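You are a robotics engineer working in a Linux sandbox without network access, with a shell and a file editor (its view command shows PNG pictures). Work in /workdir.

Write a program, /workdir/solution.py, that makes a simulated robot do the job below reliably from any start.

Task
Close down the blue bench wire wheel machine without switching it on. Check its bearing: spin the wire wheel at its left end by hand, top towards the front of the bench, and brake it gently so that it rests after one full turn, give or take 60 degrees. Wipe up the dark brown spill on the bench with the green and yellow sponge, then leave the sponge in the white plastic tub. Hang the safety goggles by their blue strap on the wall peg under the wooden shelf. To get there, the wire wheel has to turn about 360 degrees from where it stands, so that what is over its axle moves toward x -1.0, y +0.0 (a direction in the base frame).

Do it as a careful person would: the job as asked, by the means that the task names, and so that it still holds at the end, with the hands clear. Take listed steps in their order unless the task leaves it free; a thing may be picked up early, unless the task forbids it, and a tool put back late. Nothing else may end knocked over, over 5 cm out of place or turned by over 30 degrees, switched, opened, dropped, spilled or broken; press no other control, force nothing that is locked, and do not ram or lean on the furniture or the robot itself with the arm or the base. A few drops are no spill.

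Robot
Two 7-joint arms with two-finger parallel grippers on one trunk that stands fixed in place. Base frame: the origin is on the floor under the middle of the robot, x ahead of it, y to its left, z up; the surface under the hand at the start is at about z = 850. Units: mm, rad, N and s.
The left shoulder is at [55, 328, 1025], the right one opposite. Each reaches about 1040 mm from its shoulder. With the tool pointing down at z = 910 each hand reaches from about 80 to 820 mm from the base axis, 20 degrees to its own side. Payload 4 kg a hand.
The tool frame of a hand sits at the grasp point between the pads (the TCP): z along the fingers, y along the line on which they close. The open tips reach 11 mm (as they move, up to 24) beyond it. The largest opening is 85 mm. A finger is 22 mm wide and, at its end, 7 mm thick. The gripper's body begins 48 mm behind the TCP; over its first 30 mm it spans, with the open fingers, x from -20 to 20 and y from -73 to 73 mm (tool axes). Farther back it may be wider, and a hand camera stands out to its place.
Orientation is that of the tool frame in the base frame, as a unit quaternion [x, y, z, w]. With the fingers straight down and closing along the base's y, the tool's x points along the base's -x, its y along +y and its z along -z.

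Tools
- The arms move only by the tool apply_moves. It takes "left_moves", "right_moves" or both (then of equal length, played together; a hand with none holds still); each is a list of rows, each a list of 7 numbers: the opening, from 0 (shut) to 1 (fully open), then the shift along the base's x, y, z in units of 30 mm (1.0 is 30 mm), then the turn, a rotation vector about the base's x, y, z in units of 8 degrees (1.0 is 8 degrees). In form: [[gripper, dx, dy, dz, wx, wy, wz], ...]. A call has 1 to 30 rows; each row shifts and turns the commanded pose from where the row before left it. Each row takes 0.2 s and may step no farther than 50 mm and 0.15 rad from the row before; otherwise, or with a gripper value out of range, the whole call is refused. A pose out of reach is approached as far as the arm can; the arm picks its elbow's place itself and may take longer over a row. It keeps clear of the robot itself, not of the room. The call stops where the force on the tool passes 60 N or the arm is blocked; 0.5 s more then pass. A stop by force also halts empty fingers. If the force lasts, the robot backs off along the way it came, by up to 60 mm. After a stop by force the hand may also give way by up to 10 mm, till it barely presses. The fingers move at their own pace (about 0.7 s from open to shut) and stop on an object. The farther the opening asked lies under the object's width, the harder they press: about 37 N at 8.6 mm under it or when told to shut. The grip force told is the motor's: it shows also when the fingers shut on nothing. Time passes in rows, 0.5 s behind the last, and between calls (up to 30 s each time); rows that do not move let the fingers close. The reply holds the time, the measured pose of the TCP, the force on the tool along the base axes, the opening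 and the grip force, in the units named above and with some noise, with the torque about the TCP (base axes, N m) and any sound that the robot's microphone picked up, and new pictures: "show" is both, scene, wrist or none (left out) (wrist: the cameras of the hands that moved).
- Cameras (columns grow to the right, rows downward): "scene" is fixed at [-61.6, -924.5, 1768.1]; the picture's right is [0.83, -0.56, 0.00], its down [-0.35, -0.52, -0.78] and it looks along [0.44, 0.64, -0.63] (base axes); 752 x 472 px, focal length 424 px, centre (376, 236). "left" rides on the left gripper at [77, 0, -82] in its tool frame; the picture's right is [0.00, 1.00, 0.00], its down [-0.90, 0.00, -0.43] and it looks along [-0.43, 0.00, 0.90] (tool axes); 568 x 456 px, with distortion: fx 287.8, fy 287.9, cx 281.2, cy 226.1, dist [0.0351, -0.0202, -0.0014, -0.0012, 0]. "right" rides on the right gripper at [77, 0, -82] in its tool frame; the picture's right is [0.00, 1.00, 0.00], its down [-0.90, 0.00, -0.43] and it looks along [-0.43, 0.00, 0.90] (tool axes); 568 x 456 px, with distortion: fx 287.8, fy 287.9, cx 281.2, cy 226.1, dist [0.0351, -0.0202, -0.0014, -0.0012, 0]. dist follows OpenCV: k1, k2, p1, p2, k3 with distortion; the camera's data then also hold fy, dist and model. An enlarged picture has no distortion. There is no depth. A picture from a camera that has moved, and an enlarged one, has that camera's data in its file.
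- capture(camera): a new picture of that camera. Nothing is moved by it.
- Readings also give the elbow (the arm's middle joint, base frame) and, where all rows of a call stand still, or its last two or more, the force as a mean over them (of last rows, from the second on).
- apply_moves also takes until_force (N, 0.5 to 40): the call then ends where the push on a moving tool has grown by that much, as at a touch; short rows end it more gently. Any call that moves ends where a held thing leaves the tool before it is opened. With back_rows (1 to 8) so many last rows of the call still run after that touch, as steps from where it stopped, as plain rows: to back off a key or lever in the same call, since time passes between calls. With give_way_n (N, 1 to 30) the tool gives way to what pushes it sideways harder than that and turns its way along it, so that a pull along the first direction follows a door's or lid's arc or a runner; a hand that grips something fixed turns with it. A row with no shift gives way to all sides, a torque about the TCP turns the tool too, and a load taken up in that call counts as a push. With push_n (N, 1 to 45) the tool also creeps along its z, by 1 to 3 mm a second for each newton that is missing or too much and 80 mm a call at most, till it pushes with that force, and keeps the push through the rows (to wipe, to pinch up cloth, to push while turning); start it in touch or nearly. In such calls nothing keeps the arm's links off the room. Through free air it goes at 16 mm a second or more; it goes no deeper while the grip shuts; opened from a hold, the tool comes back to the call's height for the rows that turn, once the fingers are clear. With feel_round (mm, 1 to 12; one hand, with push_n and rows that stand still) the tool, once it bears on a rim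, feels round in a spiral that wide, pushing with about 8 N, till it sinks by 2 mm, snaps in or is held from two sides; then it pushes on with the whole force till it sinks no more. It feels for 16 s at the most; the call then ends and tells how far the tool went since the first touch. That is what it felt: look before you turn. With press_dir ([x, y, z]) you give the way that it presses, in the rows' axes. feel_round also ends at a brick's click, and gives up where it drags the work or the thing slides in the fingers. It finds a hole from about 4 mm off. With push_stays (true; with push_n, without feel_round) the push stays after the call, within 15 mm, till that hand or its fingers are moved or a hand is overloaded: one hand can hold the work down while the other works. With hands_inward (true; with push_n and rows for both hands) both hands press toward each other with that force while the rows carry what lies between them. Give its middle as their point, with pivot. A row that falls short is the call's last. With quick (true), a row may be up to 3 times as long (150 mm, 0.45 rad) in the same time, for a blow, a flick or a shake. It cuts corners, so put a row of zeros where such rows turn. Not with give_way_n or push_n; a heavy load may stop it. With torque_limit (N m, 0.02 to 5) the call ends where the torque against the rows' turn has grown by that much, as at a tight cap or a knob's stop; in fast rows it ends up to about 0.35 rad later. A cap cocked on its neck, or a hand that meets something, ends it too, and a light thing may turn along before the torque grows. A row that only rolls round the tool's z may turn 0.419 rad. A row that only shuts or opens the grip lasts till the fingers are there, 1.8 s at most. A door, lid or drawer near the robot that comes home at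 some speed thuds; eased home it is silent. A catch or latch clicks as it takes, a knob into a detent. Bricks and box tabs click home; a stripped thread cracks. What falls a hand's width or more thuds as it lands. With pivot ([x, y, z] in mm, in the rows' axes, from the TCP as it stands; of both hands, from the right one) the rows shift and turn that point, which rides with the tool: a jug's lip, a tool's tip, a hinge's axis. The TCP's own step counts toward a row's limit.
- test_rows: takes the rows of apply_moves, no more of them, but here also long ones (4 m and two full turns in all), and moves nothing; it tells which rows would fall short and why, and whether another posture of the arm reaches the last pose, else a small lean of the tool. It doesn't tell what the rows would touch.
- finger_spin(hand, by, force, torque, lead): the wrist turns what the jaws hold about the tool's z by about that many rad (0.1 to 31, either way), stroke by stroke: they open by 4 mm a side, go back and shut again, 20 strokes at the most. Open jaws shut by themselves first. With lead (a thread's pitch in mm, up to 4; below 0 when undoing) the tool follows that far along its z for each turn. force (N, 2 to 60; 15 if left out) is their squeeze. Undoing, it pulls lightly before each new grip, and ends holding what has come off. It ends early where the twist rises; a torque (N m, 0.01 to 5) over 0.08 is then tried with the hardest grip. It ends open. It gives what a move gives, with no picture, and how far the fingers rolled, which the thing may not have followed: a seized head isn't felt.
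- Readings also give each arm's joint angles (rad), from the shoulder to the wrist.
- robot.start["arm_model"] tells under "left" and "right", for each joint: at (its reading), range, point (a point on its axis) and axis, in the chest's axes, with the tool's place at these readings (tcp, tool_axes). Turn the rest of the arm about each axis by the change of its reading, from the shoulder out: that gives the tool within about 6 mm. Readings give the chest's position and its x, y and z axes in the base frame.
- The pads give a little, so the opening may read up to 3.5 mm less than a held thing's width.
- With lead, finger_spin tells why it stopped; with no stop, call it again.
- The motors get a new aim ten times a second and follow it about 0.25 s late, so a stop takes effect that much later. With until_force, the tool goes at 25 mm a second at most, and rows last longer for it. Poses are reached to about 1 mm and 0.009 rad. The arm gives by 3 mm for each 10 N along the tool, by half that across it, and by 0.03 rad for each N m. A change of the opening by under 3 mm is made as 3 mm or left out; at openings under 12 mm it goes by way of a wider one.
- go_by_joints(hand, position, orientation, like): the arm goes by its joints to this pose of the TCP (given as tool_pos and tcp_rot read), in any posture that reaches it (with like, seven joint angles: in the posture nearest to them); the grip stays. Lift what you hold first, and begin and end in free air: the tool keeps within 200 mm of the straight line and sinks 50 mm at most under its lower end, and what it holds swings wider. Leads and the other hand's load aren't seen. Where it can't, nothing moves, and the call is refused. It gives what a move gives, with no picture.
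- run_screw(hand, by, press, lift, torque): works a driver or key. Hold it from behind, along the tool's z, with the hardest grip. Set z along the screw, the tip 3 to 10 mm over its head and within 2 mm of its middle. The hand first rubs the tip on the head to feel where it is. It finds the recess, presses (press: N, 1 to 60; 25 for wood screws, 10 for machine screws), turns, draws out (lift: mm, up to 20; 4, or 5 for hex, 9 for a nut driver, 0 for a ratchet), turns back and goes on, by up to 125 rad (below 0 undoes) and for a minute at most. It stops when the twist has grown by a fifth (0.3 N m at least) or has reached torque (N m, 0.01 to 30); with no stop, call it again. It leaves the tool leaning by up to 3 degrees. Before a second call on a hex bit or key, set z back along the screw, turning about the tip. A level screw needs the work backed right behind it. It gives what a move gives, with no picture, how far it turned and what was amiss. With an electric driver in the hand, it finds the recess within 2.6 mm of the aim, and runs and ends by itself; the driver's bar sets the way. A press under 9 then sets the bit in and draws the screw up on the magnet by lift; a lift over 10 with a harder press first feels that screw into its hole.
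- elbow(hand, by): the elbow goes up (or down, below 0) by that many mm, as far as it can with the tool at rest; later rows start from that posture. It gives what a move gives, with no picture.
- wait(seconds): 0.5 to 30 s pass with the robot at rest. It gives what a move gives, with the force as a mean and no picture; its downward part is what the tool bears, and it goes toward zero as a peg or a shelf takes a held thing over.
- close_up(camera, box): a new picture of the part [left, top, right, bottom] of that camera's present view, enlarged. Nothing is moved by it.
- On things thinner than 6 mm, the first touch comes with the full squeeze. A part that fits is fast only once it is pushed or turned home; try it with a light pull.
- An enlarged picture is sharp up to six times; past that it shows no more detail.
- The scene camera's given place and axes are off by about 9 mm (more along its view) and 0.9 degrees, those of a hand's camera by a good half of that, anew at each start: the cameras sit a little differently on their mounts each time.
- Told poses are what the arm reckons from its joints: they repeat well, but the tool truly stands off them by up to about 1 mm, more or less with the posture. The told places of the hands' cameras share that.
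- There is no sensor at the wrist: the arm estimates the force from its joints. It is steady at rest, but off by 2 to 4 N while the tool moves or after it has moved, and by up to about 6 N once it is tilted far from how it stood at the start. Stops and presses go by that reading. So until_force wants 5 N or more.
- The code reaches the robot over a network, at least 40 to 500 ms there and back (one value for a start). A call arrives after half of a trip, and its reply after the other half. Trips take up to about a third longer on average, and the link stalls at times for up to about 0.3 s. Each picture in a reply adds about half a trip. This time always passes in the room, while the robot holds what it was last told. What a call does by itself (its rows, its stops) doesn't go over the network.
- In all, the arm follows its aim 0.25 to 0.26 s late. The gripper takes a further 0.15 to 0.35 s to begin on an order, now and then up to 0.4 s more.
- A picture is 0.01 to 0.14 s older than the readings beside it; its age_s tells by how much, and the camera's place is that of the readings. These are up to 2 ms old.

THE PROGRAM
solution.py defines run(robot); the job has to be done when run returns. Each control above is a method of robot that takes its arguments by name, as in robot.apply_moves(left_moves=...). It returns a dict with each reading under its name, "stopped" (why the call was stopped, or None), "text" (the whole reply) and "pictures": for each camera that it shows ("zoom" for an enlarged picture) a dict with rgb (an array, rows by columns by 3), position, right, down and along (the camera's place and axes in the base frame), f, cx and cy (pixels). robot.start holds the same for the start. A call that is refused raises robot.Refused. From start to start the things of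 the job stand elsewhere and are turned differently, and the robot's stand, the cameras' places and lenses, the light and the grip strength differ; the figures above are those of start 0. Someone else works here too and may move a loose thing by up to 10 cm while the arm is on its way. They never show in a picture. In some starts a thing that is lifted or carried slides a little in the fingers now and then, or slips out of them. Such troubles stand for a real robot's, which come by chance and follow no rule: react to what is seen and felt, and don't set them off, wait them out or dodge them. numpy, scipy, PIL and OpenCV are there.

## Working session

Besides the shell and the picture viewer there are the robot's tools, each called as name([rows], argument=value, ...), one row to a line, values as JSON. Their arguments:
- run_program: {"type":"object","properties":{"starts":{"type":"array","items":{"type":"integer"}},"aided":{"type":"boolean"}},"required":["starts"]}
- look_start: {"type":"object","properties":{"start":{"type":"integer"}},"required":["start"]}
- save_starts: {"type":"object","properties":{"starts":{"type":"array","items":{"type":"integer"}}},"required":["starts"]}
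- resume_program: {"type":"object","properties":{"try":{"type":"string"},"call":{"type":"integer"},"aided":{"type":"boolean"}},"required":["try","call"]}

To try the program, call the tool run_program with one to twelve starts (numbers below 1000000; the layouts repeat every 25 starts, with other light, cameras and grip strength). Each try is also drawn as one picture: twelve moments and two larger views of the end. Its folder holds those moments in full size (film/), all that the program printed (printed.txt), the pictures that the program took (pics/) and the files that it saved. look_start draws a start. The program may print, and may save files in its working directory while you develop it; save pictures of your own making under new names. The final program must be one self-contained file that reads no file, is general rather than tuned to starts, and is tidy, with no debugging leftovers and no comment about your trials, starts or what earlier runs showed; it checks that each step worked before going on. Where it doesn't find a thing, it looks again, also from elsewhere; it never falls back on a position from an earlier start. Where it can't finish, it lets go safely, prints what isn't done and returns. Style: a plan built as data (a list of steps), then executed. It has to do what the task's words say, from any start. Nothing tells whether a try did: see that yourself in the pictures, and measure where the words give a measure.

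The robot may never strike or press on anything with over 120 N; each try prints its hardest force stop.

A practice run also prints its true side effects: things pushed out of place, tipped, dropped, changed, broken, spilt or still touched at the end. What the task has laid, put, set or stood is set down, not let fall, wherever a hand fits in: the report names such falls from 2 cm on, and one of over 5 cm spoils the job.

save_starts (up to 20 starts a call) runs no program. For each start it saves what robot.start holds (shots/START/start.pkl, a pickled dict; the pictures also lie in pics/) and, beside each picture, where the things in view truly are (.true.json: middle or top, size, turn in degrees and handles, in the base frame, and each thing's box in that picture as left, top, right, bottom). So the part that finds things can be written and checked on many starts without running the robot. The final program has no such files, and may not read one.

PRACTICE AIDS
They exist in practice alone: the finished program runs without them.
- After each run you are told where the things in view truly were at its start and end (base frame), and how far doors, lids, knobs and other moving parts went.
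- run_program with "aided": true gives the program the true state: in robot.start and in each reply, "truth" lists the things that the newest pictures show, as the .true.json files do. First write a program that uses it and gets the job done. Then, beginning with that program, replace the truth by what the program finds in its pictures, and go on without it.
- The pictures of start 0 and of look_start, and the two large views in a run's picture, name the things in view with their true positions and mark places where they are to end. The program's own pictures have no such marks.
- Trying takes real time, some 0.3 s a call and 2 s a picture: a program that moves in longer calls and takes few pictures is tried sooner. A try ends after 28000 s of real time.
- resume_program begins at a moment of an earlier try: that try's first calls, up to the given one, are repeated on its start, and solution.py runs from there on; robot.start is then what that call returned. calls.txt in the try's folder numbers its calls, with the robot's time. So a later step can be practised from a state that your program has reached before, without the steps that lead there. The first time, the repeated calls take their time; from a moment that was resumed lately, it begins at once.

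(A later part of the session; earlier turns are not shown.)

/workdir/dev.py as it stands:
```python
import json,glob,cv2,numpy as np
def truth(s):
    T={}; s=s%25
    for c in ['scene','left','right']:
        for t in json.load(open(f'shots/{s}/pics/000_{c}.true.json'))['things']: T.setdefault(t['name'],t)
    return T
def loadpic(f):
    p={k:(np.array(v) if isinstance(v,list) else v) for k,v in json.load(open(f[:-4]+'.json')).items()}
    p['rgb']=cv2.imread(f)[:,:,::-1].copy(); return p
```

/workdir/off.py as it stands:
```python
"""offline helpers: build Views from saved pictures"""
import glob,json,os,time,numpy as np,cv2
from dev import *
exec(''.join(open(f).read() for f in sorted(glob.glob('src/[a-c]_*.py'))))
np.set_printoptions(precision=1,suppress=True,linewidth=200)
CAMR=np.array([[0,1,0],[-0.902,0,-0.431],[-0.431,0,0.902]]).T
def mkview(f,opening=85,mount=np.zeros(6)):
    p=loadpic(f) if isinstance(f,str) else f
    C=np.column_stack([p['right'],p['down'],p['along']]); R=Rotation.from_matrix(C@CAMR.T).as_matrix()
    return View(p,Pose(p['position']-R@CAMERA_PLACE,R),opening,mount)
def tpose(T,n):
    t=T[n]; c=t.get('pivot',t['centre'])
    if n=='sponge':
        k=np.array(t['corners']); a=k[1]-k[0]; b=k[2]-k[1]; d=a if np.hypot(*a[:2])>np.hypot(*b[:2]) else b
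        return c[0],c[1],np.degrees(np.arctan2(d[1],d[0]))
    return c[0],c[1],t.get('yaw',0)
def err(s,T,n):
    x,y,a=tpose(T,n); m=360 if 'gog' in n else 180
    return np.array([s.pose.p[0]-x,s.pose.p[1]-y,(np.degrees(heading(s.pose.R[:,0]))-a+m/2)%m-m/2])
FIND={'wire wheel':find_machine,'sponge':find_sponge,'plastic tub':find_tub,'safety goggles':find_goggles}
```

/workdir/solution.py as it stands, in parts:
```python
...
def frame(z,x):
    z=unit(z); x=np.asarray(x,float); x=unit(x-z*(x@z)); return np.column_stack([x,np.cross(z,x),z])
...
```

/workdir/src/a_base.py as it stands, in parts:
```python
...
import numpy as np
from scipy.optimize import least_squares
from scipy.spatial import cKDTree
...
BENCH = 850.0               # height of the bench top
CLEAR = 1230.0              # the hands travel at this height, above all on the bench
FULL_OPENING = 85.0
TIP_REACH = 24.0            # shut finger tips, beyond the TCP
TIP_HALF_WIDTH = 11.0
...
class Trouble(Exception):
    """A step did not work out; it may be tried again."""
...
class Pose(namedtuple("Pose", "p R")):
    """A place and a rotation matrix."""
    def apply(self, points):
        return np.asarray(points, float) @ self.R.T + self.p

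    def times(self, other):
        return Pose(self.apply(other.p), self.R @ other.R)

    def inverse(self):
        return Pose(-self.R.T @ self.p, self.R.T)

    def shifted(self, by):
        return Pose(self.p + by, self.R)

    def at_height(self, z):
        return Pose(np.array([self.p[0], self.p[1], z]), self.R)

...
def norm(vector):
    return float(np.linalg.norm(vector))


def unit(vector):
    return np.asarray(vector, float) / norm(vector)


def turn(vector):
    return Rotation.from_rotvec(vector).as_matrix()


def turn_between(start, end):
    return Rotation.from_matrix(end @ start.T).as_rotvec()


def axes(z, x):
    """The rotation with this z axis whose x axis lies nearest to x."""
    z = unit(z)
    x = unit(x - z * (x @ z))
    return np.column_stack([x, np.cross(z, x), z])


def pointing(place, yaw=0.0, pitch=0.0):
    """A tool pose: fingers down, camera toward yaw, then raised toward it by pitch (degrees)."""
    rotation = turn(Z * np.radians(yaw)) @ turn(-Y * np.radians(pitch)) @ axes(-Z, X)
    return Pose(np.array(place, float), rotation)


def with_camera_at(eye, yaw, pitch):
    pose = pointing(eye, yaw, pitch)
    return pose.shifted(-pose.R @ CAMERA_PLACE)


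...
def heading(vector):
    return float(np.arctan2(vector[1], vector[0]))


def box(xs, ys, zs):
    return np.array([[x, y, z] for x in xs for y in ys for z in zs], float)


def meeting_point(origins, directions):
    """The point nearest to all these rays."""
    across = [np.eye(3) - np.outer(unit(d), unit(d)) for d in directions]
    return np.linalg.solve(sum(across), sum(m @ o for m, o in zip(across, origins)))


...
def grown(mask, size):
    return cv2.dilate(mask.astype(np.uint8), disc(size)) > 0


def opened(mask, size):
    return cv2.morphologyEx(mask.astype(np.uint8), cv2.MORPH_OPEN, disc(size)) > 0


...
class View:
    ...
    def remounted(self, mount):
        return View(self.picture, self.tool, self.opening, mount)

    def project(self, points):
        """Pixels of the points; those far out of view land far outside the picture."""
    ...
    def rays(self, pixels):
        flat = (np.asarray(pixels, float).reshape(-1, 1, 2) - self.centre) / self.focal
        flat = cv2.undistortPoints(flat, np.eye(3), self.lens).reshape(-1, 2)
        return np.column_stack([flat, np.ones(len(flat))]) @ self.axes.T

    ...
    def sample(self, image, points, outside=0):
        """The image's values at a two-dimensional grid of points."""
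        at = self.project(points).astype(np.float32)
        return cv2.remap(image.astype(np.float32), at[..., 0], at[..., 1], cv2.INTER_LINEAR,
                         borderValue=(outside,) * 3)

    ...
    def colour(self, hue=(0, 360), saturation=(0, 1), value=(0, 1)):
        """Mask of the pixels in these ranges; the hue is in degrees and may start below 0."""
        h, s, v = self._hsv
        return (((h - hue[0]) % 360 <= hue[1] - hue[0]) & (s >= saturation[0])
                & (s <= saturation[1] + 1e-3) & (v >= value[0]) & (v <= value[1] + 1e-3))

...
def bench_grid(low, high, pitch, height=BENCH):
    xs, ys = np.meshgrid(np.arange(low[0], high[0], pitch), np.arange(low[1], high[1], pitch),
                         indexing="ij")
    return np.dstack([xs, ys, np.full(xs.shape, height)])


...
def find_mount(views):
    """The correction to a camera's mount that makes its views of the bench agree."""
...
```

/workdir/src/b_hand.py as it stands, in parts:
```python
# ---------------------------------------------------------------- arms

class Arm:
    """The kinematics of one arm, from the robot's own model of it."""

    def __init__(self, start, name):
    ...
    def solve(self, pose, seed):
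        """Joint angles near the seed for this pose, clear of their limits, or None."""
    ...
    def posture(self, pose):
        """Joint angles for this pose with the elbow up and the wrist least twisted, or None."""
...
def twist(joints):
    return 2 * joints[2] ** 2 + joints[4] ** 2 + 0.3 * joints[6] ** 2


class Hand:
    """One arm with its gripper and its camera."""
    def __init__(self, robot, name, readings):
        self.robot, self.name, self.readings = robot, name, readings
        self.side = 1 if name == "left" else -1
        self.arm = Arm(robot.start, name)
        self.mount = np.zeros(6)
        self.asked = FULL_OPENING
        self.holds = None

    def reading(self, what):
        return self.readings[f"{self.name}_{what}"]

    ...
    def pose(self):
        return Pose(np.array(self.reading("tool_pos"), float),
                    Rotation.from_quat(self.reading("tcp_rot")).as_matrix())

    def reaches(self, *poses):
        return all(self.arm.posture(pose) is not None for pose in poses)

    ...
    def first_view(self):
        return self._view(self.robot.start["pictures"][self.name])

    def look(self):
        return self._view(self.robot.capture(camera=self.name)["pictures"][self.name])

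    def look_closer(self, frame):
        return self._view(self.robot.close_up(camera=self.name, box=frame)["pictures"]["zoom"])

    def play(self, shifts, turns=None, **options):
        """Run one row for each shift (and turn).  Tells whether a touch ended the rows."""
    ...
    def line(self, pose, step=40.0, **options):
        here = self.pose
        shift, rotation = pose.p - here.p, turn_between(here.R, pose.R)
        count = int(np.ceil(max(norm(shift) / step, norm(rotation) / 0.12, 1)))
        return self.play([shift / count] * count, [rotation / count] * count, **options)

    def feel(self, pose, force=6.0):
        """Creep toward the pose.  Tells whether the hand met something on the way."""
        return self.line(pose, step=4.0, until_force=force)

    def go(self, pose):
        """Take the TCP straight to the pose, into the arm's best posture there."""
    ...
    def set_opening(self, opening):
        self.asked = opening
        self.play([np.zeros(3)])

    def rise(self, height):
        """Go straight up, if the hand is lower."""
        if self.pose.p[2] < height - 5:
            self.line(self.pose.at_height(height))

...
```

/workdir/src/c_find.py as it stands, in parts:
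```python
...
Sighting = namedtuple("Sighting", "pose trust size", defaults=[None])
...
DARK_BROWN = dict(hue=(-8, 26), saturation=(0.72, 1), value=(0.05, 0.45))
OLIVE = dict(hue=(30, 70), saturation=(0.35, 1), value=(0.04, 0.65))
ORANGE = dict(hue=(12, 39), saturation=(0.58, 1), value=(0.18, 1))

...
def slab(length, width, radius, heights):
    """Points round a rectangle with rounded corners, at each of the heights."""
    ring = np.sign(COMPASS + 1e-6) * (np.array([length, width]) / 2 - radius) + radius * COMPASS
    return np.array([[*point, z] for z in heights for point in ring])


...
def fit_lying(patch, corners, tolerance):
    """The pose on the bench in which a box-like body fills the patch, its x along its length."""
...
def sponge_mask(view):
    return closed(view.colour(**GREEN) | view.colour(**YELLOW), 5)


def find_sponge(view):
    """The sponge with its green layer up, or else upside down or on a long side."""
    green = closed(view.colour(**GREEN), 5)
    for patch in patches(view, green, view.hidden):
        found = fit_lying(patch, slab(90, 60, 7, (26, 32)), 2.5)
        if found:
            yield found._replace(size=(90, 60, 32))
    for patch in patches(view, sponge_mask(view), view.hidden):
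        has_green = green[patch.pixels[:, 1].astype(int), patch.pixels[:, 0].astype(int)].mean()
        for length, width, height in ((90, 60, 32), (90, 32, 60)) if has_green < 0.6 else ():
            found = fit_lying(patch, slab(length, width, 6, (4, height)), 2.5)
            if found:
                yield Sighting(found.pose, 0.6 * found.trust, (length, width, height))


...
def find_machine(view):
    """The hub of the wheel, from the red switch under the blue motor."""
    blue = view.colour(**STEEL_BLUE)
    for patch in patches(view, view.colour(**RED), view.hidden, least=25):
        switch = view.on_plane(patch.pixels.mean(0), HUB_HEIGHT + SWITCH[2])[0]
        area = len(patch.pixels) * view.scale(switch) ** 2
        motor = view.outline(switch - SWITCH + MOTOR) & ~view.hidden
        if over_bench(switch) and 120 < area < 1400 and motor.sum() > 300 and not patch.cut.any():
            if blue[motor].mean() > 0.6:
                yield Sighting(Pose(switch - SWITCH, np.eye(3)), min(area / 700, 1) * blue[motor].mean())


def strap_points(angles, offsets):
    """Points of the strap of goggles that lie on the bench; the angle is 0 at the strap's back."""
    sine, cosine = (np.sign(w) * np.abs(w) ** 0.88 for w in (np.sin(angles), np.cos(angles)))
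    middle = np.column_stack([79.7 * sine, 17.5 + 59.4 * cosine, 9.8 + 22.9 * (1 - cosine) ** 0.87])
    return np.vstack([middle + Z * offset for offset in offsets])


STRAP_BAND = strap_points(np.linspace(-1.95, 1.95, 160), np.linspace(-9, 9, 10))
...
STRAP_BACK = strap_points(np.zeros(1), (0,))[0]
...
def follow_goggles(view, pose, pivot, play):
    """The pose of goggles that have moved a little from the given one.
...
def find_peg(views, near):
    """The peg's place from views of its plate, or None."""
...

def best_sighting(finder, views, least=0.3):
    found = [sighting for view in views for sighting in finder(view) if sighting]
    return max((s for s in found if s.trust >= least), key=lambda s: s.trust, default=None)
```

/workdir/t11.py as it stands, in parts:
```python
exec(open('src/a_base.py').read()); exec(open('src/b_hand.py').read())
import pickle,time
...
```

View /workdir/v/m.png

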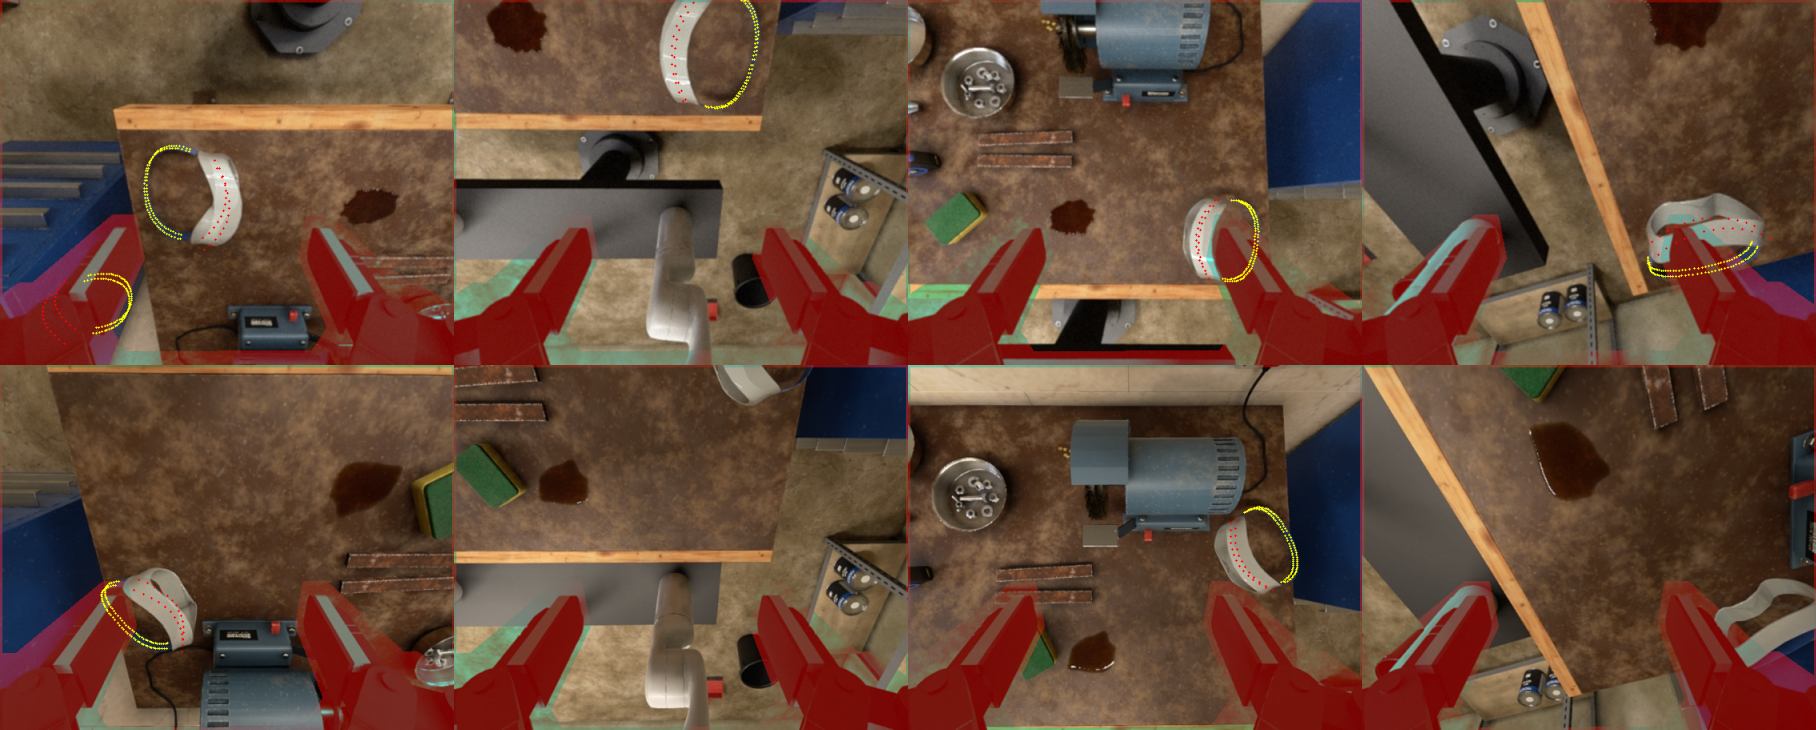

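```bash
cd /workdir && python - <<'E'
s=open('src/c_find.py').read()
s=s.replace("min(area / 700, 1)","min(area / 350, 1)")
s=s.replace("""        for length, width, height in ((90, 60, 32), (90, 32, 60)) if has_green < 0.6 else ():
            found = fit_lying(patch, slab(length, width, 6, (4, height)), 2.5)
            if found:
                yield Sighting(found.pose, 0.6 * found.trust, (length, width, height))
""","""        if has_green > 0.5 or patch.cut.mean() > 0.15:
            continue
        for length, width, height in ((90, 60, 32), (90, 32, 60), (60, 32, 90)):
            found = fit_lying(patch, slab(length, width, 6, (4, height)), 2.5)
            if found:
                yield Sighting(found.pose, 0.8 * found.trust, (length, width, height))
""")
s=s.replace("OLIVE = dict(hue=(30, 70), saturation=(0.35, 1), value=(0.04, 0.65))\n","")
s=s.replace("def best_sighting(",'''def wheel_middle(view, guess):
    """The point of the wheel's left face toward which its wires run."""
    pitch = 0.4
    across, up = np.meshgrid(*[np.arange(-90, 90, pitch)] * 2)
    face = np.log(view.sample(view.rgb.sum(2), guess + np.dstack([across, 0 * up, up])) + 40)
    face = cv2.GaussianBlur(face, (0, 0), 1)
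    slope = np.dstack([cv2.Sobel(face, cv2.CV_32F, 1, 0), cv2.Sobel(face, cv2.CV_32F, 0, 1)])
    xx, xy, yy = (cv2.GaussianBlur(slope[..., i] * slope[..., j], (0, 0), 7)[::4, ::4].ravel()
                  for i, j in ((0, 0), (0, 1), (1, 1)))
    angle = 0.5 * np.arctan2(2 * xy, xx - yy)
    normals = np.column_stack([np.cos(angle), np.sin(angle)])
    clarity = np.hypot(2 * xy, xx - yy) / (xx + yy + 1e-9)
    spots = np.column_stack([across[::4, ::4].ravel(), up[::4, ::4].ravel()])
    middle = np.zeros(2)
    for softness in (20, 12, 8, 5, 4, 3):
        radius = np.linalg.norm(spots - middle, axis=1)
        miss = np.sum(normals * (spots - middle), 1)
        ring = (radius > 35) & (radius < 62)
        weighted = normals.T * ring * clarity ** 2 / (1 + (miss / softness) ** 2) ** 2
        middle = np.linalg.solve(weighted @ normals, weighted @ np.sum(normals * spots, 1))
    if norm(middle) > 22 or np.mean(np.abs(miss[ring]) < 6) < 0.4:
        raise Trouble("the wheel's wires are not to be seen")
    return guess + middle[0] * X + middle[1] * Z


def wire_pattern(view, middle):
    """The light and dark of the wires, by radius and by quarter degree in the wanted direction."""
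    angle, radius = np.meshgrid(np.radians(np.arange(0, 360, 0.25)), np.arange(35.0, 63.0))
    spots = middle + np.dstack([-radius * np.sin(angle), 0 * angle, radius * np.cos(angle)])
    light = np.log(view.sample(view.rgb.sum(2), spots) + 40)
    grain = gaussian_filter(light, (2, 1), mode=("nearest", "wrap")) - gaussian_filter(
        light, (2, 12), mode=("nearest", "wrap"))
    return grain / np.sqrt(gaussian_filter(grain ** 2, (4, 40), mode=("nearest", "wrap")) + 1e-4)


def turn_of_pattern(before, after):
    """The angle in degrees between two wire patterns, and how clearly it stands out."""
    count = before.shape[1]
    score = np.zeros(count)
    for sector in np.eye(12).repeat(count // 12, 1):
        spectrum = np.fft.rfft(after * sector) * np.conj(np.fft.rfft(before))
        score += maximum_filter1d(np.fft.irfft(spectrum.sum(0)), 5, mode="wrap")
    score -= score.mean()
    best = int(score.argmax())
    return best * 360 / count, score[best] / np.roll(score, -best)[24:-24].max()


def best_sighting(''')
open('src/c_find.py','w').write(s)
s=open('src/a_base.py').read()
s=s.replace("from scipy.optimize","from scipy.ndimage import gaussian_filter, maximum_filter1d\nfrom scipy.optimize")
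s=s.replace('''def meeting_point(origins, directions):
    """The point nearest to all these rays."""
    across = [np.eye(3) - np.outer(unit(d), unit(d)) for d in directions]
    return np.linalg.solve(sum(across), sum(m @ o for m, o in zip(across, origins)))
''','''def clearance(points, blocks):
    """The least distance from the points to the blocks, each given by its x, y and z ranges."""
    low, high = np.moveaxis(np.asarray(blocks, float), 2, 0)
    outside = np.maximum(low - points[:, None], points[:, None] - high)
    return float((np.linalg.norm(np.maximum(outside, 0), axis=2) + np.minimum(outside.max(2), 0)).min())
''')
open('src/a_base.py','w').write(s)
s=open('src/b_hand.py').read()
s=s.replace("""        self.holds = None
""","""        self.load = None
        self.way_back = []
""")
s=s.replace('''        """Creep toward the pose.  Tells whether the hand met something on the way."""
        return self.line(pose, step=4.0, until_force=force)
''','''        """Creep toward the pose and keep the way back.  Tells whether the hand met something."""
        self.way_back.append(self.pose)
        return self.line(pose, step=5.0, until_force=force)

    def withdraw(self):
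        while self.way_back:
            self.line(self.way_back.pop())
''')
a=s.index("    def rise(self")
s=s[:a]+'''    def drawn_in(self, pose):
        """The pose, brought level toward the shoulder until the arm reaches it with ease."""
        span = pose.p - pose.R[:, 2] * self.arm.hand_length - self.arm.points[1]
        easy = np.sqrt(max(EASY_REACH ** 2 - span[2] ** 2, 200.0 ** 2))
        return pose.shifted(span * [1, 1, 0] * min(easy / norm(span[:2]) - 1, 0))

    def leaning(self, pose, degrees):
        """The pose, with the wrist tipped toward the shoulder."""
        inward = unit((self.arm.points[1] - pose.p) * [1, 1, 0])
        return Pose(pose.p, turn(np.cross(Z, inward) * np.radians(degrees)) @ pose.R)

    def rise(self, height):
        """Go up, if the hand is lower."""
        if self.pose.p[2] < height - 5:
            self.line(self.drawn_in(self.pose.at_height(height)))

    def travel(self, pose, height=CLEAR):
        """Go up to the height, across, and down to the pose."""
        if not self.pose.near(pose, 30.0, 0.5):
            self.rise(height)
            if pose.p[2] < height:
                self.go(self.drawn_in(pose.at_height(height)))
        self.go(pose)

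    def park(self):
        self.withdraw()
        self.travel(pointing([310, 480 * self.side, CLEAR], yaw=30 * self.side))


'''
s=s.replace("# ---------------------------------------------------------------- arms\n","# ---------------------------------------------------------------- arms\n\nEASY_REACH = 680.0          # from the shoulder to the wrist\n\n")
open('src/b_hand.py','w').write(s)
E
cat > src/d_steps.py <<'E'
# ---------------------------------------------------------------- the robot's knowledge

FINDERS = {"machine": find_machine, "spill": find_spill, "sponge": find_sponge,
           "tub": find_tub, "goggles": find_goggles}

# Where a hand looks from, as (x, y toward its own side, z, yaw toward its own side, pitch).
SURVEY = [(380, 335, 1230, 0, 0), (530, 200, 1250, 0, 30), (370, 170, 1080, -70, 0)]
FURTHER_LOOKOUTS = [(480, 480, 1200, 0, 25), (300, 560, 1150, 40, 10), (330, 100, 1150, -20, 15),
                    (560, 330, 1220, 30, 20), (600, 100, 1230, -20, 35)]

# What a hand carries: its name, its pose in the tool frame and the tool's pose when it was taken.
Load = namedtuple("Load", "name in_hand taken_at size")


class Job:
    """The two hands, and where the things were last seen."""

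    def __init__(self, robot):
        readings = dict(robot.start)
        self.left, self.right = (Hand(robot, name, readings) for name in ("left", "right"))
        self.hands = (self.right, self.left)
        self.seen = {}
        self.wires = None
        self.wheel_turn = 0.0
        self.peg = None

    def other(self, hand):
        return self.left if hand is self.right else self.right

    def holder(self, name):
        return next((hand for hand in self.hands if hand.load and hand.load.name == name), None)

    def where(self, name):
        if self.seen.get(name) is None:
            self.search(name)
        return self.seen[name]

    def search(self, name, first=None):
        """Look from one place after another until the thing is clearly seen."""
        found = []
        for hand in sorted(self.hands, key=lambda hand: (hand.load is not None, hand is not first)):
            self.other(hand).park()
            for lookout in SURVEY + FURTHER_LOOKOUTS:
                found.append(best_sighting(FINDERS[name], [look_from(hand, lookout)]))
                if found[-1] and found[-1].trust > 0.6:
                    self.seen[name] = found[-1]
                    return
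        self.seen[name] = max(filter(None, found), key=lambda sighting: sighting.trust, default=None)
        if self.seen[name] is None:
            raise Trouble(f"the {name} is nowhere to be seen")

    def home_in(self, hand, name, hover_over, height):
        """Hover over a loose thing until a picture shows it still right under the hand."""
        for _ in range(6):
            hover = hover_over(self.where(name))
            self.other(hand).park()
            hand.travel(hover, height)
            self.seen[name] = best_sighting(FINDERS[name], [hand.look()], least=0.25)
            if self.seen[name] is None:
                hand.rise(hover.p[2] + 170)
                self.seen[name] = best_sighting(FINDERS[name], [hand.look()], least=0.4)
                if self.seen[name] is None:
                    self.search(name, first=hand)
            elif hover_over(self.seen[name]).near(hand.pose, 12.0, 0.2):
                hand.line(hover_over(self.seen[name]))
                return self.seen[name]
        raise Trouble(f"the {name} is not where it was seen")


def look_from(hand, lookout):
    x, y, z, yaw, pitch = lookout
    hand.travel(pointing([x, y * hand.side, z], yaw * hand.side, pitch), height=1150)
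    return hand.look()


def survey(job):
    """Look over the bench, set the cameras right and note where the things are."""
    views = []
    for hand in job.hands:
        own = [hand.first_view()]
        hand.rise(CLEAR)
        own += [look_from(hand, lookout) for lookout in SURVEY]
        hand.park()
        hand.mount = find_mount(own)
        views += [view.remounted(hand.mount) for view in own]
    for name, finder in FINDERS.items():
        job.seen[name] = best_sighting(finder, views, least=0.45)


# ---------------------------------------------------------------- the wire wheel

WHEEL_RADIUS = 69.0
WHEEL_FACE = 10 * Y
OUTWARD = unit([-0.743, 0, 0.669])      # where the finger tips meet the rim, in front of the guard
ONWARD = np.cross(-Y, OUTWARD)          # the way the rim is to move there
RIM_PRESS = 3.0
FLICK_TURN = 70.0                       # degrees that one flick is good for
BRAKED_TURN = 32.0                      # degrees through which the fingers can stay on the rim
WATCH_POSTS = [((-120, 350, 130), -72, 78), ((-60, 320, 90), -80, 84), ((-150, 300, 160), -64, 72)]


def at_rim(hub, radius, onward):
    return Pose(hub + radius * OUTWARD + onward * ONWARD, axes(-OUTWARD, -ONWARD))


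class WheelWatch:
    """The left hand's camera, posted where it sees the wheel's left face."""

    def __init__(self, job):
        self.job, self.posts = job, list(WATCH_POSTS)
        self._take_post()

    def _take_post(self):
        if not self.posts:
            raise Trouble("the wheel's turn cannot be read")
        hub = self.job.where("machine").pose.p
        offset, yaw, pitch = self.posts.pop(0)
        self.job.left.travel(with_camera_at(hub + offset, yaw, pitch), height=1150)
        pixels = self.job.left.look().project(hub + box((-85, 85), (10,), (-85, 85)))
        self.frame = [*map(int, pixels.min(0)), *map(int, pixels.max(0))]

    def read(self):
        """Degrees that the wheel has turned in all; it must be read after each stroke."""
        job = self.job
        while True:
            try:
                view = job.left.look_closer(self.frame)
                self.hub = wheel_middle(view, job.where("machine").pose.p + WHEEL_FACE) - WHEEL_FACE
                wires = wire_pattern(view, self.hub + WHEEL_FACE)
                angle, clarity = (0, np.inf) if job.wires is None else turn_of_pattern(job.wires, wires)
                if clarity > 1.5:
                    job.wires = wires
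                    job.wheel_turn += (angle + 90) % 360 - 90
                    return job.wheel_turn
            except Trouble:
                pass
            self._take_post()


def flick(hand, hub, touching, degrees):
    """One quick stroke along the rim, after which the wheel runs on by itself."""
    hand.line(at_rim(hub, touching - RIM_PRESS, -8))
    hand.play([ONWARD * 70 * np.sqrt(np.clip((degrees - 36) / 36, 0.3, 1.15))], quick=True)
    hand.play([OUTWARD * 15])


def spin_and_brake(hand, hub, touching, degrees):
    """Run the wheel up, stay on its rim and slow it to a stop."""
    hand.line(at_rim(hub, touching - RIM_PRESS, TIP_HALF_WIDTH - 3))
    angles = np.radians(degrees) * np.cumsum([0, 0.2, 0.3, 0.22, 0.14, 0.08, 0.04, 0.02])
    rim = (WHEEL_RADIUS - RIM_PRESS) * (np.outer(np.cos(angles), OUTWARD) + np.outer(np.sin(angles), ONWARD))
    hand.play(np.diff(rim, axis=0))
    hand.play([unit(rim[-1]) * 8] * 2)


def spin_wheel(job):
    hand = job.right
    hand.set_opening(0)
    hand.travel(at_rim(job.where("machine").pose.p, 200, 0), height=1150)
    watch = WheelWatch(job)
    watch.read()
    hub = watch.hub
    hand.line(at_rim(hub, WHEEL_RADIUS + TIP_REACH + 16, 0))
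    if not hand.feel(at_rim(hub, WHEEL_RADIUS + TIP_REACH - 10, 0)):
        raise Trouble("the fingers did not meet the wheel")
    touching = (hand.pose.p - hub) @ OUTWARD
    if abs(touching - WHEEL_RADIUS - TIP_REACH) > 8:
        raise Trouble("the fingers met something that is not the wheel's rim")
    hand.withdraw()
    for _ in range(16):
        to_go = 360 - watch.read()
        if to_go < 12:
            break
        if to_go > BRAKED_TURN + 35:
            free = to_go - BRAKED_TURN
            flick(hand, hub, touching, free / np.ceil(free / FLICK_TURN - 0.15))
        else:
            spin_and_brake(hand, hub, touching, min(to_go, BRAKED_TURN))
        hand.line(at_rim(hub, touching + 14, 0))
    hand.line(at_rim(hub, 200, 0))
    if abs(watch.read() - 360) > 40:
        raise Trouble(f"the wheel has turned by {job.wheel_turn:.0f} degrees")
    job.left.park()
    hand.park()
    hand.set_opening(FULL_OPENING)


# ---------------------------------------------------------------- the sponge

CARRY = 1060.0              # the sponge is carried at this height
SPONGE_SQUEEZE = 0.6        # the opening, as a part of the sponge's width
WIPE_PUSH = 8.0
TUB_FLOOR = BENCH + 4


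def easiest(hand, options):
    """The first list of poses that the hand reaches; each option has two ways round."""
    for ways in options:
        ranked = []
        for poses in ways:
            postures = [hand.arm.posture(pose) for pose in poses]
            if all(joints is not None for joints in postures):
                roll = abs(postures[0][6] - hand.reading("joint angles")[6])
                ranked.append((twist(postures[0]) + 0.3 * roll, poses))
        if ranked:
            return min(ranked, key=lambda entry: entry[0])[1]
    return None


def upright_over(hand, pose, heights, leans=(0,)):
    """Tool poses at these heights over a thing, with the camera toward either of its ends."""
    yaw = np.degrees(heading(pose.R[:, 0]))
    return easiest(hand, ([[hand.leaning(pointing(pose.at_height(z).p, yaw + half), lean) for z in heights]
                           for half in (0, 180)] for lean in leans))


def sponge_grasp(hand, sponge):
    top = BENCH + sponge.size[2]
    return upright_over(hand, sponge.pose, (top + 90, top - 1), leans=(0, 6))


def over_tub(hand, tub):
    return upright_over(hand, tub.pose, (BENCH + 115, TUB_FLOOR + 18), leans=(0, 7, 14))


def wiping_path(hand, spill, size):
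    """Tool poses along which the sponge, lengthwise across its way, passes over all of the spill."""
    along = spill.size[0] / 2 + 6
    aside = max(spill.size[1] / 2 + 16 - size[0] / 2, 8)
    corners = [(-along, -aside), (along, -aside), (-along, 0), (along, 0), (-along, aside),
               (along, aside), (-along, aside), (along, -aside), (-along, -aside)]
    return easiest(hand, [[[pointing(spill.pose.p + [x, y, size[2] + 2], yaw) for x, y in corners]
                           for yaw in (90, -90)]])


def needs(poses, what):
    if poses is None:
        raise Trouble(f"the {what} is out of reach")
    return poses


def sponge_is_held(hand):
    return hand.reading("grip_force") > 2.5


def take_sponge(job, hand):
    if job.holder("sponge") is hand:
        return
    if job.holder("sponge"):
        set_down(job, job.holder("sponge"))
    hand.set_opening(FULL_OPENING)
    sponge = job.home_in(hand, "sponge", lambda seen: needs(sponge_grasp(hand, seen), "sponge")[0], CARRY)
    grasp = Pose(sponge.pose.p + Z * (sponge.size[2] - 1), hand.pose.R)
    hand.set_opening(sponge.size[1] + 18)
    if hand.feel(grasp, force=8.0) and hand.pose.p[2] > grasp.p[2] + 5:
        raise Trouble("the fingers met something on their way to the sponge")
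    hand.set_opening(SPONGE_SQUEEZE * sponge.size[1])
    hand.load = Load("sponge", hand.pose.inverse().times(sponge.pose), hand.pose, sponge.size)
    job.seen["sponge"] = None
    hand.withdraw()
    if not sponge_is_held(hand):
        raise Trouble("the sponge is not in the hand")


def set_down(job, hand):
    """Put the hand's load back where it was taken."""
    load = hand.load
    job.other(hand).park()
    hand.travel(load.taken_at.shifted(50 * Z), CARRY if load.name == "sponge" else CLEAR)
    hand.feel(load.taken_at.shifted(-4 * Z), force=5.0)
    release(hand, load.size[1] + 18)
    job.seen[load.name] = Sighting(load.taken_at.times(load.in_hand), 0.5, load.size)
    hand.withdraw()


def release(hand, opening):
    hand.set_opening(opening)
    hand.load = None


def stain_left(hand, spill):
    """Square millimetres of the spill's colour that are to be seen where it was."""
    tool = hand.pose
    hand.go(hand.drawn_in(Pose(spill.pose.p + 215 * Z - 85 * tool.R[:, 0], tool.R)))
    view = hand.look()
    grid = bench_grid(spill.pose.p[:2] - spill.size / 2 - 15, spill.pose.p[:2] + spill.size / 2 + 15, 1.0)
    if view.sample(view.hidden | grown(opened(sponge_mask(view), 7), 5), grid, outside=1).mean() > 0.15:
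        raise Trouble("the place of the spill is hidden")
    return float(view.sample(opened(view.colour(**DARK_BROWN), 3), grid).sum())


def wipe_spill(job):
    spill = job.where("spill")
    holder = job.holder("sponge")
    size = holder.load.size if holder else job.where("sponge").size
    able = [hand for hand in (job.left, job.right) if wiping_path(hand, spill, size)]
    hand = max(needs(able or None, "spill"), key=lambda hand: (
        hand is holder, bool(holder or sponge_grasp(hand, job.where("sponge"))),
        bool(job.seen["tub"] and over_tub(hand, job.seen["tub"]))))
    if hand is not holder and not holder and not sponge_grasp(hand, job.where("sponge")):
        take_sponge(job, job.other(hand))
        hand_over(job, job.other(hand))
    take_sponge(job, hand)
    for _ in range(3):
        path = needs(wiping_path(hand, spill, hand.load.size), "spill")
        hand.travel(path[0].shifted(45 * Z), CARRY)
        if not hand.feel(path[0].shifted(-14 * Z), force=5.0):
            raise Trouble("the sponge did not meet the bench")
        shifts = []
        for start, end in zip(path, path[1:]):
            count = int(np.ceil(norm(end.p - start.p) / 20))
            shifts += [(end.p - start.p) / count] * count
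        hand.play(shifts, push_n=WIPE_PUSH)
        hand.withdraw()
        if not sponge_is_held(hand):
            raise Trouble("the sponge has left the hand")
        if stain_left(hand, spill) < 60:
            return
    set_down(job, hand)
    raise Trouble("some of the spill is still there")


def hand_over(job, hand):
    """Set the sponge down on clear bench that the other hand reaches."""
    raise Trouble("no way to hand the sponge over")


def stow_sponge(job):
    holder = job.holder("sponge")
    able = [hand for hand in (job.left, job.right) if over_tub(hand, job.where("tub"))]
    hand = max(needs(able or None, "tub"), key=lambda hand: hand is holder)
    take_sponge(job, hand)
    tub = job.home_in(hand, "tub", lambda seen: needs(over_tub(hand, seen), "tub")[0], CARRY)
    resting = Pose(tub.pose.at_height(TUB_FLOOR + hand.load.size[2]).p, hand.pose.R)
    hand.feel(resting.shifted(-14 * Z), force=5.0)
    if not sponge_is_held(hand):
        raise Trouble("the sponge has left the hand")
    if hand.pose.p[2] > resting.p[2] + 24:
        raise Trouble("the sponge met something above the tub's floor")
    release(hand, hand.load.size[1] + 10)
    hand.withdraw()
    hand.set_opening(FULL_OPENING)
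    hand.rise(BENCH + 200)
    view = hand.look()
    sponge = job.seen["sponge"] = best_sighting(find_sponge, [view])
    tub = job.seen["tub"] = best_sighting(find_tub, [view]) or tub
    if sponge is None or np.any(np.abs(tub.pose.inverse().apply(sponge.pose.p)[:2]) > (45, 25)):
        raise Trouble("the sponge is not seen in the tub")
    hand.park()


# ---------------------------------------------------------------- the goggles

# Points on the outside of the nearly shut gripper and its camera, in the tool frame.
GRIPPER = np.vstack([box((-x, 0, x), (-y, 0, y), (z,)) for x, y, z in (
    (11, 18, 24), (11, 20, 5), (13, 26, -13), (16, 42, -28), (18, 54, -46), (20, 67, -64), (38, 60, -85),
    (45, 45, -120), (48, 48, -160), (48, 48, -220))]
    + [box((62, 92), (-15, 15), (-97, -67)), box((60, 100), (-45, 0, 45), (-170, -130))])
# What the hand must keep clear of: the machine from its hub, the wall's fittings from the peg.
MACHINE_BLOCKS = [((-62, 62), (-238, -40), (-130, 62)), ((-70, 90), (-45, 25), (-130, 85)),
                  ((-92, 70), (-205, -65), (-130, -60)), ((-112, -60), (-60, 38), (-130, -30))]
WALL_BLOCKS = [((-60, 60), (-400, 400), (53, 80)), ((48, 60), (-400, 400), (-300, 80)),
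               ((-35, 60), (82, 400), (-130, -53)), ((-35, -5), (-108, -94), (30, 53)),
               ((-5, 25), (-108, -94), (7, 53)), ((25, 60), (-108, -94), (-16, 53))]
PEG_FROM_HUB = np.array([160.0, 50.0, 324.0])   # where to look first
OVER_PEG = np.array([0.0, -6.0, 33.0])          # the strap's back, between the peg's tip and the shelf
STRAP_OPENING = 32.0
GRIP_PLAY = np.array([6.0, 2.0, 6.0, 0.15, 0.3, 0.08])
HANGING_PLAY = np.array([25.0, 12.0, 6.0, 0.3, 0.3, 0.3])


def locate_peg(job):
    hand = job.right
    job.left.park()
    near = job.where("machine").pose.p + PEG_FROM_HUB
    views = []
    for aside, back in ((-120, 300), (50, 300), (-40, 380), (-260, 340), (160, 340)):
        post = with_camera_at(near + [-back, aside, 45], -np.degrees(np.arctan2(aside, back + 50)), 90)
        if hand.reaches(post):
            hand.travel(post)
            views.append(hand.look())
            job.peg = find_peg(views, near)
            if job.peg is not None:
                return
    raise Trouble("the peg is nowhere to be seen")


def hanging(peg, lean=13.0, swing=0.0, roll=0.0):
    """The goggles' pose with the back of the strap over the peg."""
    rotation = (turn(Z * np.radians(swing)) @ turn(-Y * np.radians(lean)) @ turn(X * np.radians(roll))
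                @ np.column_stack([-Y, Z, -X]))
    return Pose(peg + OVER_PEG - rotation @ STRAP_BACK, rotation)


def pose_to_hang(hand, peg, in_hand):
    """The tool's pose that brings the strap over the peg with the most room to spare, or None."""
    options = []
    for lean, swing, roll in box((5, 13, 21), (-20, -10, 0, 10, 20), (-10, 0, 10)):
        tool = hanging(peg, lean, swing, roll).times(in_hand.inverse())
        room = min(clearance(tool.shifted(-drop * Z).apply(GRIPPER) - peg, WALL_BLOCKS) for drop in (0, 33))
        if room > 0:
            options.append((min(room, 14) - (abs(lean - 13) + abs(swing) + abs(roll)) / 3, tool))
    ranked = (tool for _, tool in sorted(options, key=lambda option: -option[0]))
    return next((tool for tool in ranked if hand.reaches(tool, tool.shifted(-200 * X))), None)


def strap_grasp(job, hand, goggles):
    """Hover and grasp poses at the strap, beside its back, with the camera toward that back."""
    hub = job.where("machine").pose.p
    options = []
    for angle, lean in ((a, b) for a in (-0.9, 0.9, -0.7, 0.7, -1.1, 1.1) for b in (0, 8, 16)):
        spot, toward_back = goggles.pose.apply(strap_points(angle * np.array([1, 0.9]), (0,)))
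        grasp = hand.leaning(pointing(spot, np.degrees(heading(toward_back - spot))), lean)
        tips = grasp.apply(box((-11, 11), (-9, 9), (TIP_REACH,)))
        grasp = grasp.shifted(grasp.R[:, 2] * (BENCH + 3.5 - tips[:, 2].min()) / grasp.R[2, 2])
        room = clearance(grasp.apply(GRIPPER) - hub, MACHINE_BLOCKS)
        if room > 6:
            options.append((min(room, 35) - lean - 40 * abs(abs(angle) - 0.9) - 2 * (angle > 0), grasp))
    for _, grasp in sorted(options, key=lambda option: -option[0]):
        hover = grasp.shifted(-100 * grasp.R[:, 2])
        if hand.reaches(grasp, hover) and pose_to_hang(hand, job.peg, grasp.inverse().times(goggles.pose)):
            return hover, grasp
    raise Trouble("the strap is out of reach")


def goggles_in_hand(hand):
    """Look how the goggles sit in the fingers now.  Tells whether they are there at all."""
    tool = hand.pose
    found = follow_goggles(hand.look(), tool.times(hand.load.in_hand), tool, GRIP_PLAY)
    in_hand = tool.inverse().times(found.pose)
    if found.trust < 0.4 or clearance(in_hand.apply(STRAP_BAND), [((-11, 11), (-2, 2), (-13, 24))]) > 5:
        return False
    hand.load = hand.load._replace(in_hand=in_hand)
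    return True


def check_goggles(hand):
    if not goggles_in_hand(hand):
        raise Trouble("the goggles are not in the hand")


def take_goggles(job, hand):
    hand.set_opening(STRAP_OPENING)
    goggles = job.home_in(hand, "goggles", lambda seen: strap_grasp(job, hand, seen)[0], 1130)
    grasp = strap_grasp(job, hand, goggles)[1]
    if hand.feel(grasp) and hand.pose.p[2] > grasp.p[2] + 5:
        raise Trouble("the fingers met something on their way to the strap")
    hand.set_opening(0)
    hand.load = Load("goggles", hand.pose.inverse().times(goggles.pose), hand.pose, (0, 14, 0))
    job.seen["goggles"] = None
    hand.withdraw()
    check_goggles(hand)


def hang_goggles(job):
    hand = job.right
    if job.peg is None:
        locate_peg(job)
    if not job.holder("goggles"):
        take_goggles(job, hand)

    def over_peg():
        return needs(pose_to_hang(hand, job.peg, hand.load.in_hand), "peg")

    hand.travel(over_peg().shifted(-200 * X), height=1280)
    check_goggles(hand)
    hand.line(over_peg().shifted(-105 * X), step=25)
    check_goggles(hand)
    hand.line(over_peg().shifted(-100 * X), step=25)
    if hand.feel(over_peg()):
        raise Trouble("the hand met something on its way to the peg")
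    check_goggles(hand)
    back = hand.pose.times(hand.load.in_hand).apply(STRAP_BACK) - job.peg
    if not (-38 < back[0] < 35 and abs(back[1]) < 35 and back[2] > 0):
        raise Trouble("the strap is not over the peg")
    hand.feel(hand.pose.shifted(-(back[2] + 2) * Z), force=5.0)
    release(hand, 22)
    hand.way_back = [hand.pose.shifted(-150 * hand.pose.R[:, 2])]
    hand.withdraw()
    hand.set_opening(FULL_OPENING)
    check_hanging(job, hand)
    hand.park()


def check_hanging(job, hand):
    expected = hanging(job.peg).shifted(-OVER_PEG)
    for aside in (-40, -140, 60):
        hand.go(with_camera_at(job.peg + [-300, aside, 45], -np.degrees(np.arctan2(aside, 300)), 90))
        found = follow_goggles(hand.look(), expected, Pose(job.peg, np.eye(3)), HANGING_PLAY)
        if found.trust > 0.4 and clearance(found.pose.apply(STRAP_BAND) - job.peg,
                                           [((-56, 48), (-4, 4), (-8, 0))]) < 10:
            return
    raise Trouble("the goggles are not seen on the peg")


# ---------------------------------------------------------------- the plan

Step = namedtuple("Step", "aim action tries")

PLAN = [
    Step("look over the bench", survey, 2),
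    Step("spin the wire wheel through one turn and brake it", spin_wheel, 3),
    Step("wipe up the spill with the sponge", wipe_spill, 5),
    Step("leave the sponge in the tub", stow_sponge, 5),
    Step("hang the goggles on the peg", hang_goggles, 5),
]
STILL_HELD = {"sponge": sponge_is_held, "goggles": goggles_in_hand}


def back_off(job, give_up):
    """Bring the hands into free air; on giving up, set down what they hold."""
    for hand in job.hands:
        try:
            hand.withdraw()
            if hand.load and not STILL_HELD[hand.load.name](hand):
                hand.load = None
            if hand.load and give_up:
                set_down(job, hand)
            if not hand.load:
                hand.park()
                hand.set_opening(FULL_OPENING)
        except Trouble as trouble:
            print(f"While backing off: {trouble}.")


def carry_out(job, step):
    for attempt in range(1, step.tries + 1):
        try:
            step.action(job)
            return True
        except Trouble as trouble:
            print(f"Could not yet {step.aim}: {trouble}.")
            back_off(job, give_up=attempt == step.tries)
    return False


def run(robot):
    job = Job(robot)
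    undone = [step.aim for step in PLAN if not carry_out(job, step)]
    print("Not done: " + "; ".join(undone) + "." if undone else "All is done.")
E
cat > dbg.py <<'E'


# ======== DEBUG HARNESS
import time as _time
np.set_printoptions(precision=1, suppress=True, linewidth=200)
_log = open("log.txt", "w")
_T = {}
def _P(*a):
    print(*a, file=_log, flush=True)
class _Spy:
    def __init__(s, r):
        s._r = r; s.start = r.start; s.Refused = r.Refused; s.n = 0; s._t(r.start)
    def _t(s, out):
        t = out.get("truth") or []
        for x in (t["things"] if isinstance(t, dict) else t): _T[x["name"]] = x
    def __getattr__(s, name):
        f = getattr(s._r, name)
        def g(**k):
            try: out = f(**k)
            except s.Refused as e:
                _P("REFUSED", name, e); raise
            s.n += 1; s._t(out)
            if "left_tool_pos" in out:
                h = k.get("hand") or ("left" if "left_moves" in k else "right")
                opt = {a: b for a, b in k.items() if a in ("until_force", "push_n", "quick")}
                _P(f" {s.n} t{out['time_s']:.0f} {name[:2]} {h[0]}", np.array(out[h + "_tool_pos"]), "F", np.array(out[h + "_contact_force"]), "w", out[h + "_gripper_width"], "g", out[h + "_grip_force"], "q", np.array(out[h + "_joint angles"]), opt or "", out["stopped"] or "")
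            else: _P(f" {s.n} {name} {k}")
            return out
        return g
def _fmt(r):
    if isinstance(r, Sighting): return f"{r.pose.p} yaw {np.degrees(heading(r.pose.R[:, 0])):.0f} trust {r.trust:.2f} {r.size}"
    return r
def _wrap(name, show=_fmt):
    f = globals()[name]
    def g(*a, **k):
        r = f(*a, **k); _P("#", name, getattr(a[0], "__name__", ""), show(r)); return r
    globals()[name] = g
for _n in ["best_sighting", "wheel_middle", "turn_of_pattern", "stain_left", "find_peg", "follow_goggles"]: _wrap(_n)
_wrap("find_mount", lambda m: (m[:3], np.degrees(m[3:])))
_gih = goggles_in_hand
def goggles_in_hand(hand):
    before = hand.load.in_hand; r = _gih(hand); a = hand.load.in_hand
    _P("# in hand", r, "back", a.apply(STRAP_BACK), "turned", np.degrees(turn_between(before.R, a.R)), "moved", a.apply(STRAP_BACK) - before.apply(STRAP_BACK)); return r
STILL_HELD["goggles"] = goggles_in_hand
_co = carry_out
def carry_out(job, step):
    _P("== STEP", step.aim); r = _co(job, step); _P("== END", r, "turn", job.wheel_turn, "peg", job.peg); return r
_bo = back_off
def back_off(job, give_up):
    import traceback; _P("!! TROUBLE", traceback.format_exc()[-700:]); _bo(job, give_up)
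_run = run
def run(robot):
    _run(_Spy(robot))
E
cat > mk.sh <<'E'
#!/bin/bash
# mk.sh [final]
cd /workdir
if [ "$1" = final ]; then cat src/*.py > solution.py; else cat src/*.py dbg.py > solution.py; fi
python -m pyflakes solution.py 2>/dev/null; python -c "import ast;ast.parse(open('solution.py').read())" && wc -l solution.py
E
chmod +x mk.sh; ./mk.sh; python -c "
from off import *
O=unit([-0.743, 0, 0.669]); print(np.cross(-Y,O)*100)"
```

```text
1392 solution.py
[-66.9   0.  -74.3]
```

run_program(starts=[0], aided=true)

```text
start 0: the program ran to its end; ended at 819 s after 426 calls; force stops 0; side effects: none; picture: runs/010_start0/film.png
truly, at the start (base frame, mm): wire wheel middle [700.0, -348.0, 980.0], turned to 0.0 degrees (shut 0.0, open 360.0); sponge middle [279.0, -116.0, 866.0]; plastic tub middle [355.0, 245.0, 873.0], turned -82.0 degrees; safety goggles middle [334.0, -629.0, 887.0], turned 11.0 degrees; wall peg top [860.0, -300.0, 1304.0], turned -90.0 degrees; steel bar middle [490.0, -220.0, 856.0], turned -90.0 degrees; sanding block middle [530.0, 471.0, 865.0], turned -10.0 degrees; steel bar middle [540.0, -220.0, 856.0], turned -87.0 degrees; hammer middle [530.0, 251.0, 866.0], turned -86.0 degrees; wire wheel switch middle [617.0, -438.0, 885.0], turned to -0.0 degrees (shut 0.0, open 35.0); cross screwdriver middle [630.0, 311.0, 865.0], turned -82.0 degrees; flat screwdriver middle [690.0, 311.0, 865.0], turned -93.0 degrees; tape measure middle [530.0, -29.0, 883.0], turned -70.0 degrees; washer middle [672.0, -181.0, 865.0], turned 128.0 degrees; nut middle [665.0, -151.0, 868.0], turned -121.0 degrees; nut middle [700.0, -195.0, 868.0], turned 139.0 degrees
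truly, at the end (base frame, mm): wire wheel middle [700.0, -348.0, 980.0], turned to 119.1 degrees (shut 0.0, open 360.0); sponge middle [357.0, 244.0, 870.0]; plastic tub middle [356.0, 245.0, 873.0], turned -82.0 degrees; safety goggles middle [334.0, -629.0, 887.0], turned 11.0 degrees; wall peg top [860.0, -300.0, 1304.0], turned -90.0 degrees; sanding block middle [530.0, 471.0, 865.0], turned -10.0 degrees
truly, parts that move: wire wheel turns from 0 (shut) to 360 (open) degrees: 0 at the start, -2.8 to 119.1 on the way, 119.1 at the end; wire wheel switch turns from 0 (shut) to 35 (open) degrees: -0 at the start, -0 to -0 on the way, -0 at the end
Could not yet spin the wire wheel through one turn and brake it: the wheel's turn cannot be read.
Could not yet spin the wire wheel through one turn and brake it: the wheel's turn cannot be read.
Could not yet spin the wire wheel through one turn and brake it: the wheel's turn cannot be read.
Could not yet leave the sponge in the tub: the sponge is not seen in the tub.
Could not yet leave the sponge in the tub: the sponge is not where it was seen.
Could not yet leave the sponge in the tub: the sponge is not where it was seen.
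Could not yet leave the sponge in the tub: the sponge is not where it was seen.
Could not yet leave the sponge in the tub: the sponge is not where it was seen.
Could not yet hang the goggles on the peg: go_by_joints was refused: it found no way there; nothing moved.
Could not yet hang the goggles on the peg: go_by_joints was refused: it found no way there; nothing moved.
Could not yet hang the goggles on the peg: go_by_joints was refused: it found no way there; nothing moved.
Could not yet hang the goggles on the peg: go_by_joints was refused: it found no way there; nothing moved.
Could not yet hang the goggles on the peg: go_by_joints was refused: it found no way there; nothing moved.
Not done: spin the wire wheel through one turn and brake it; leave the sponge in the tub; hang the goggles on the peg.
```

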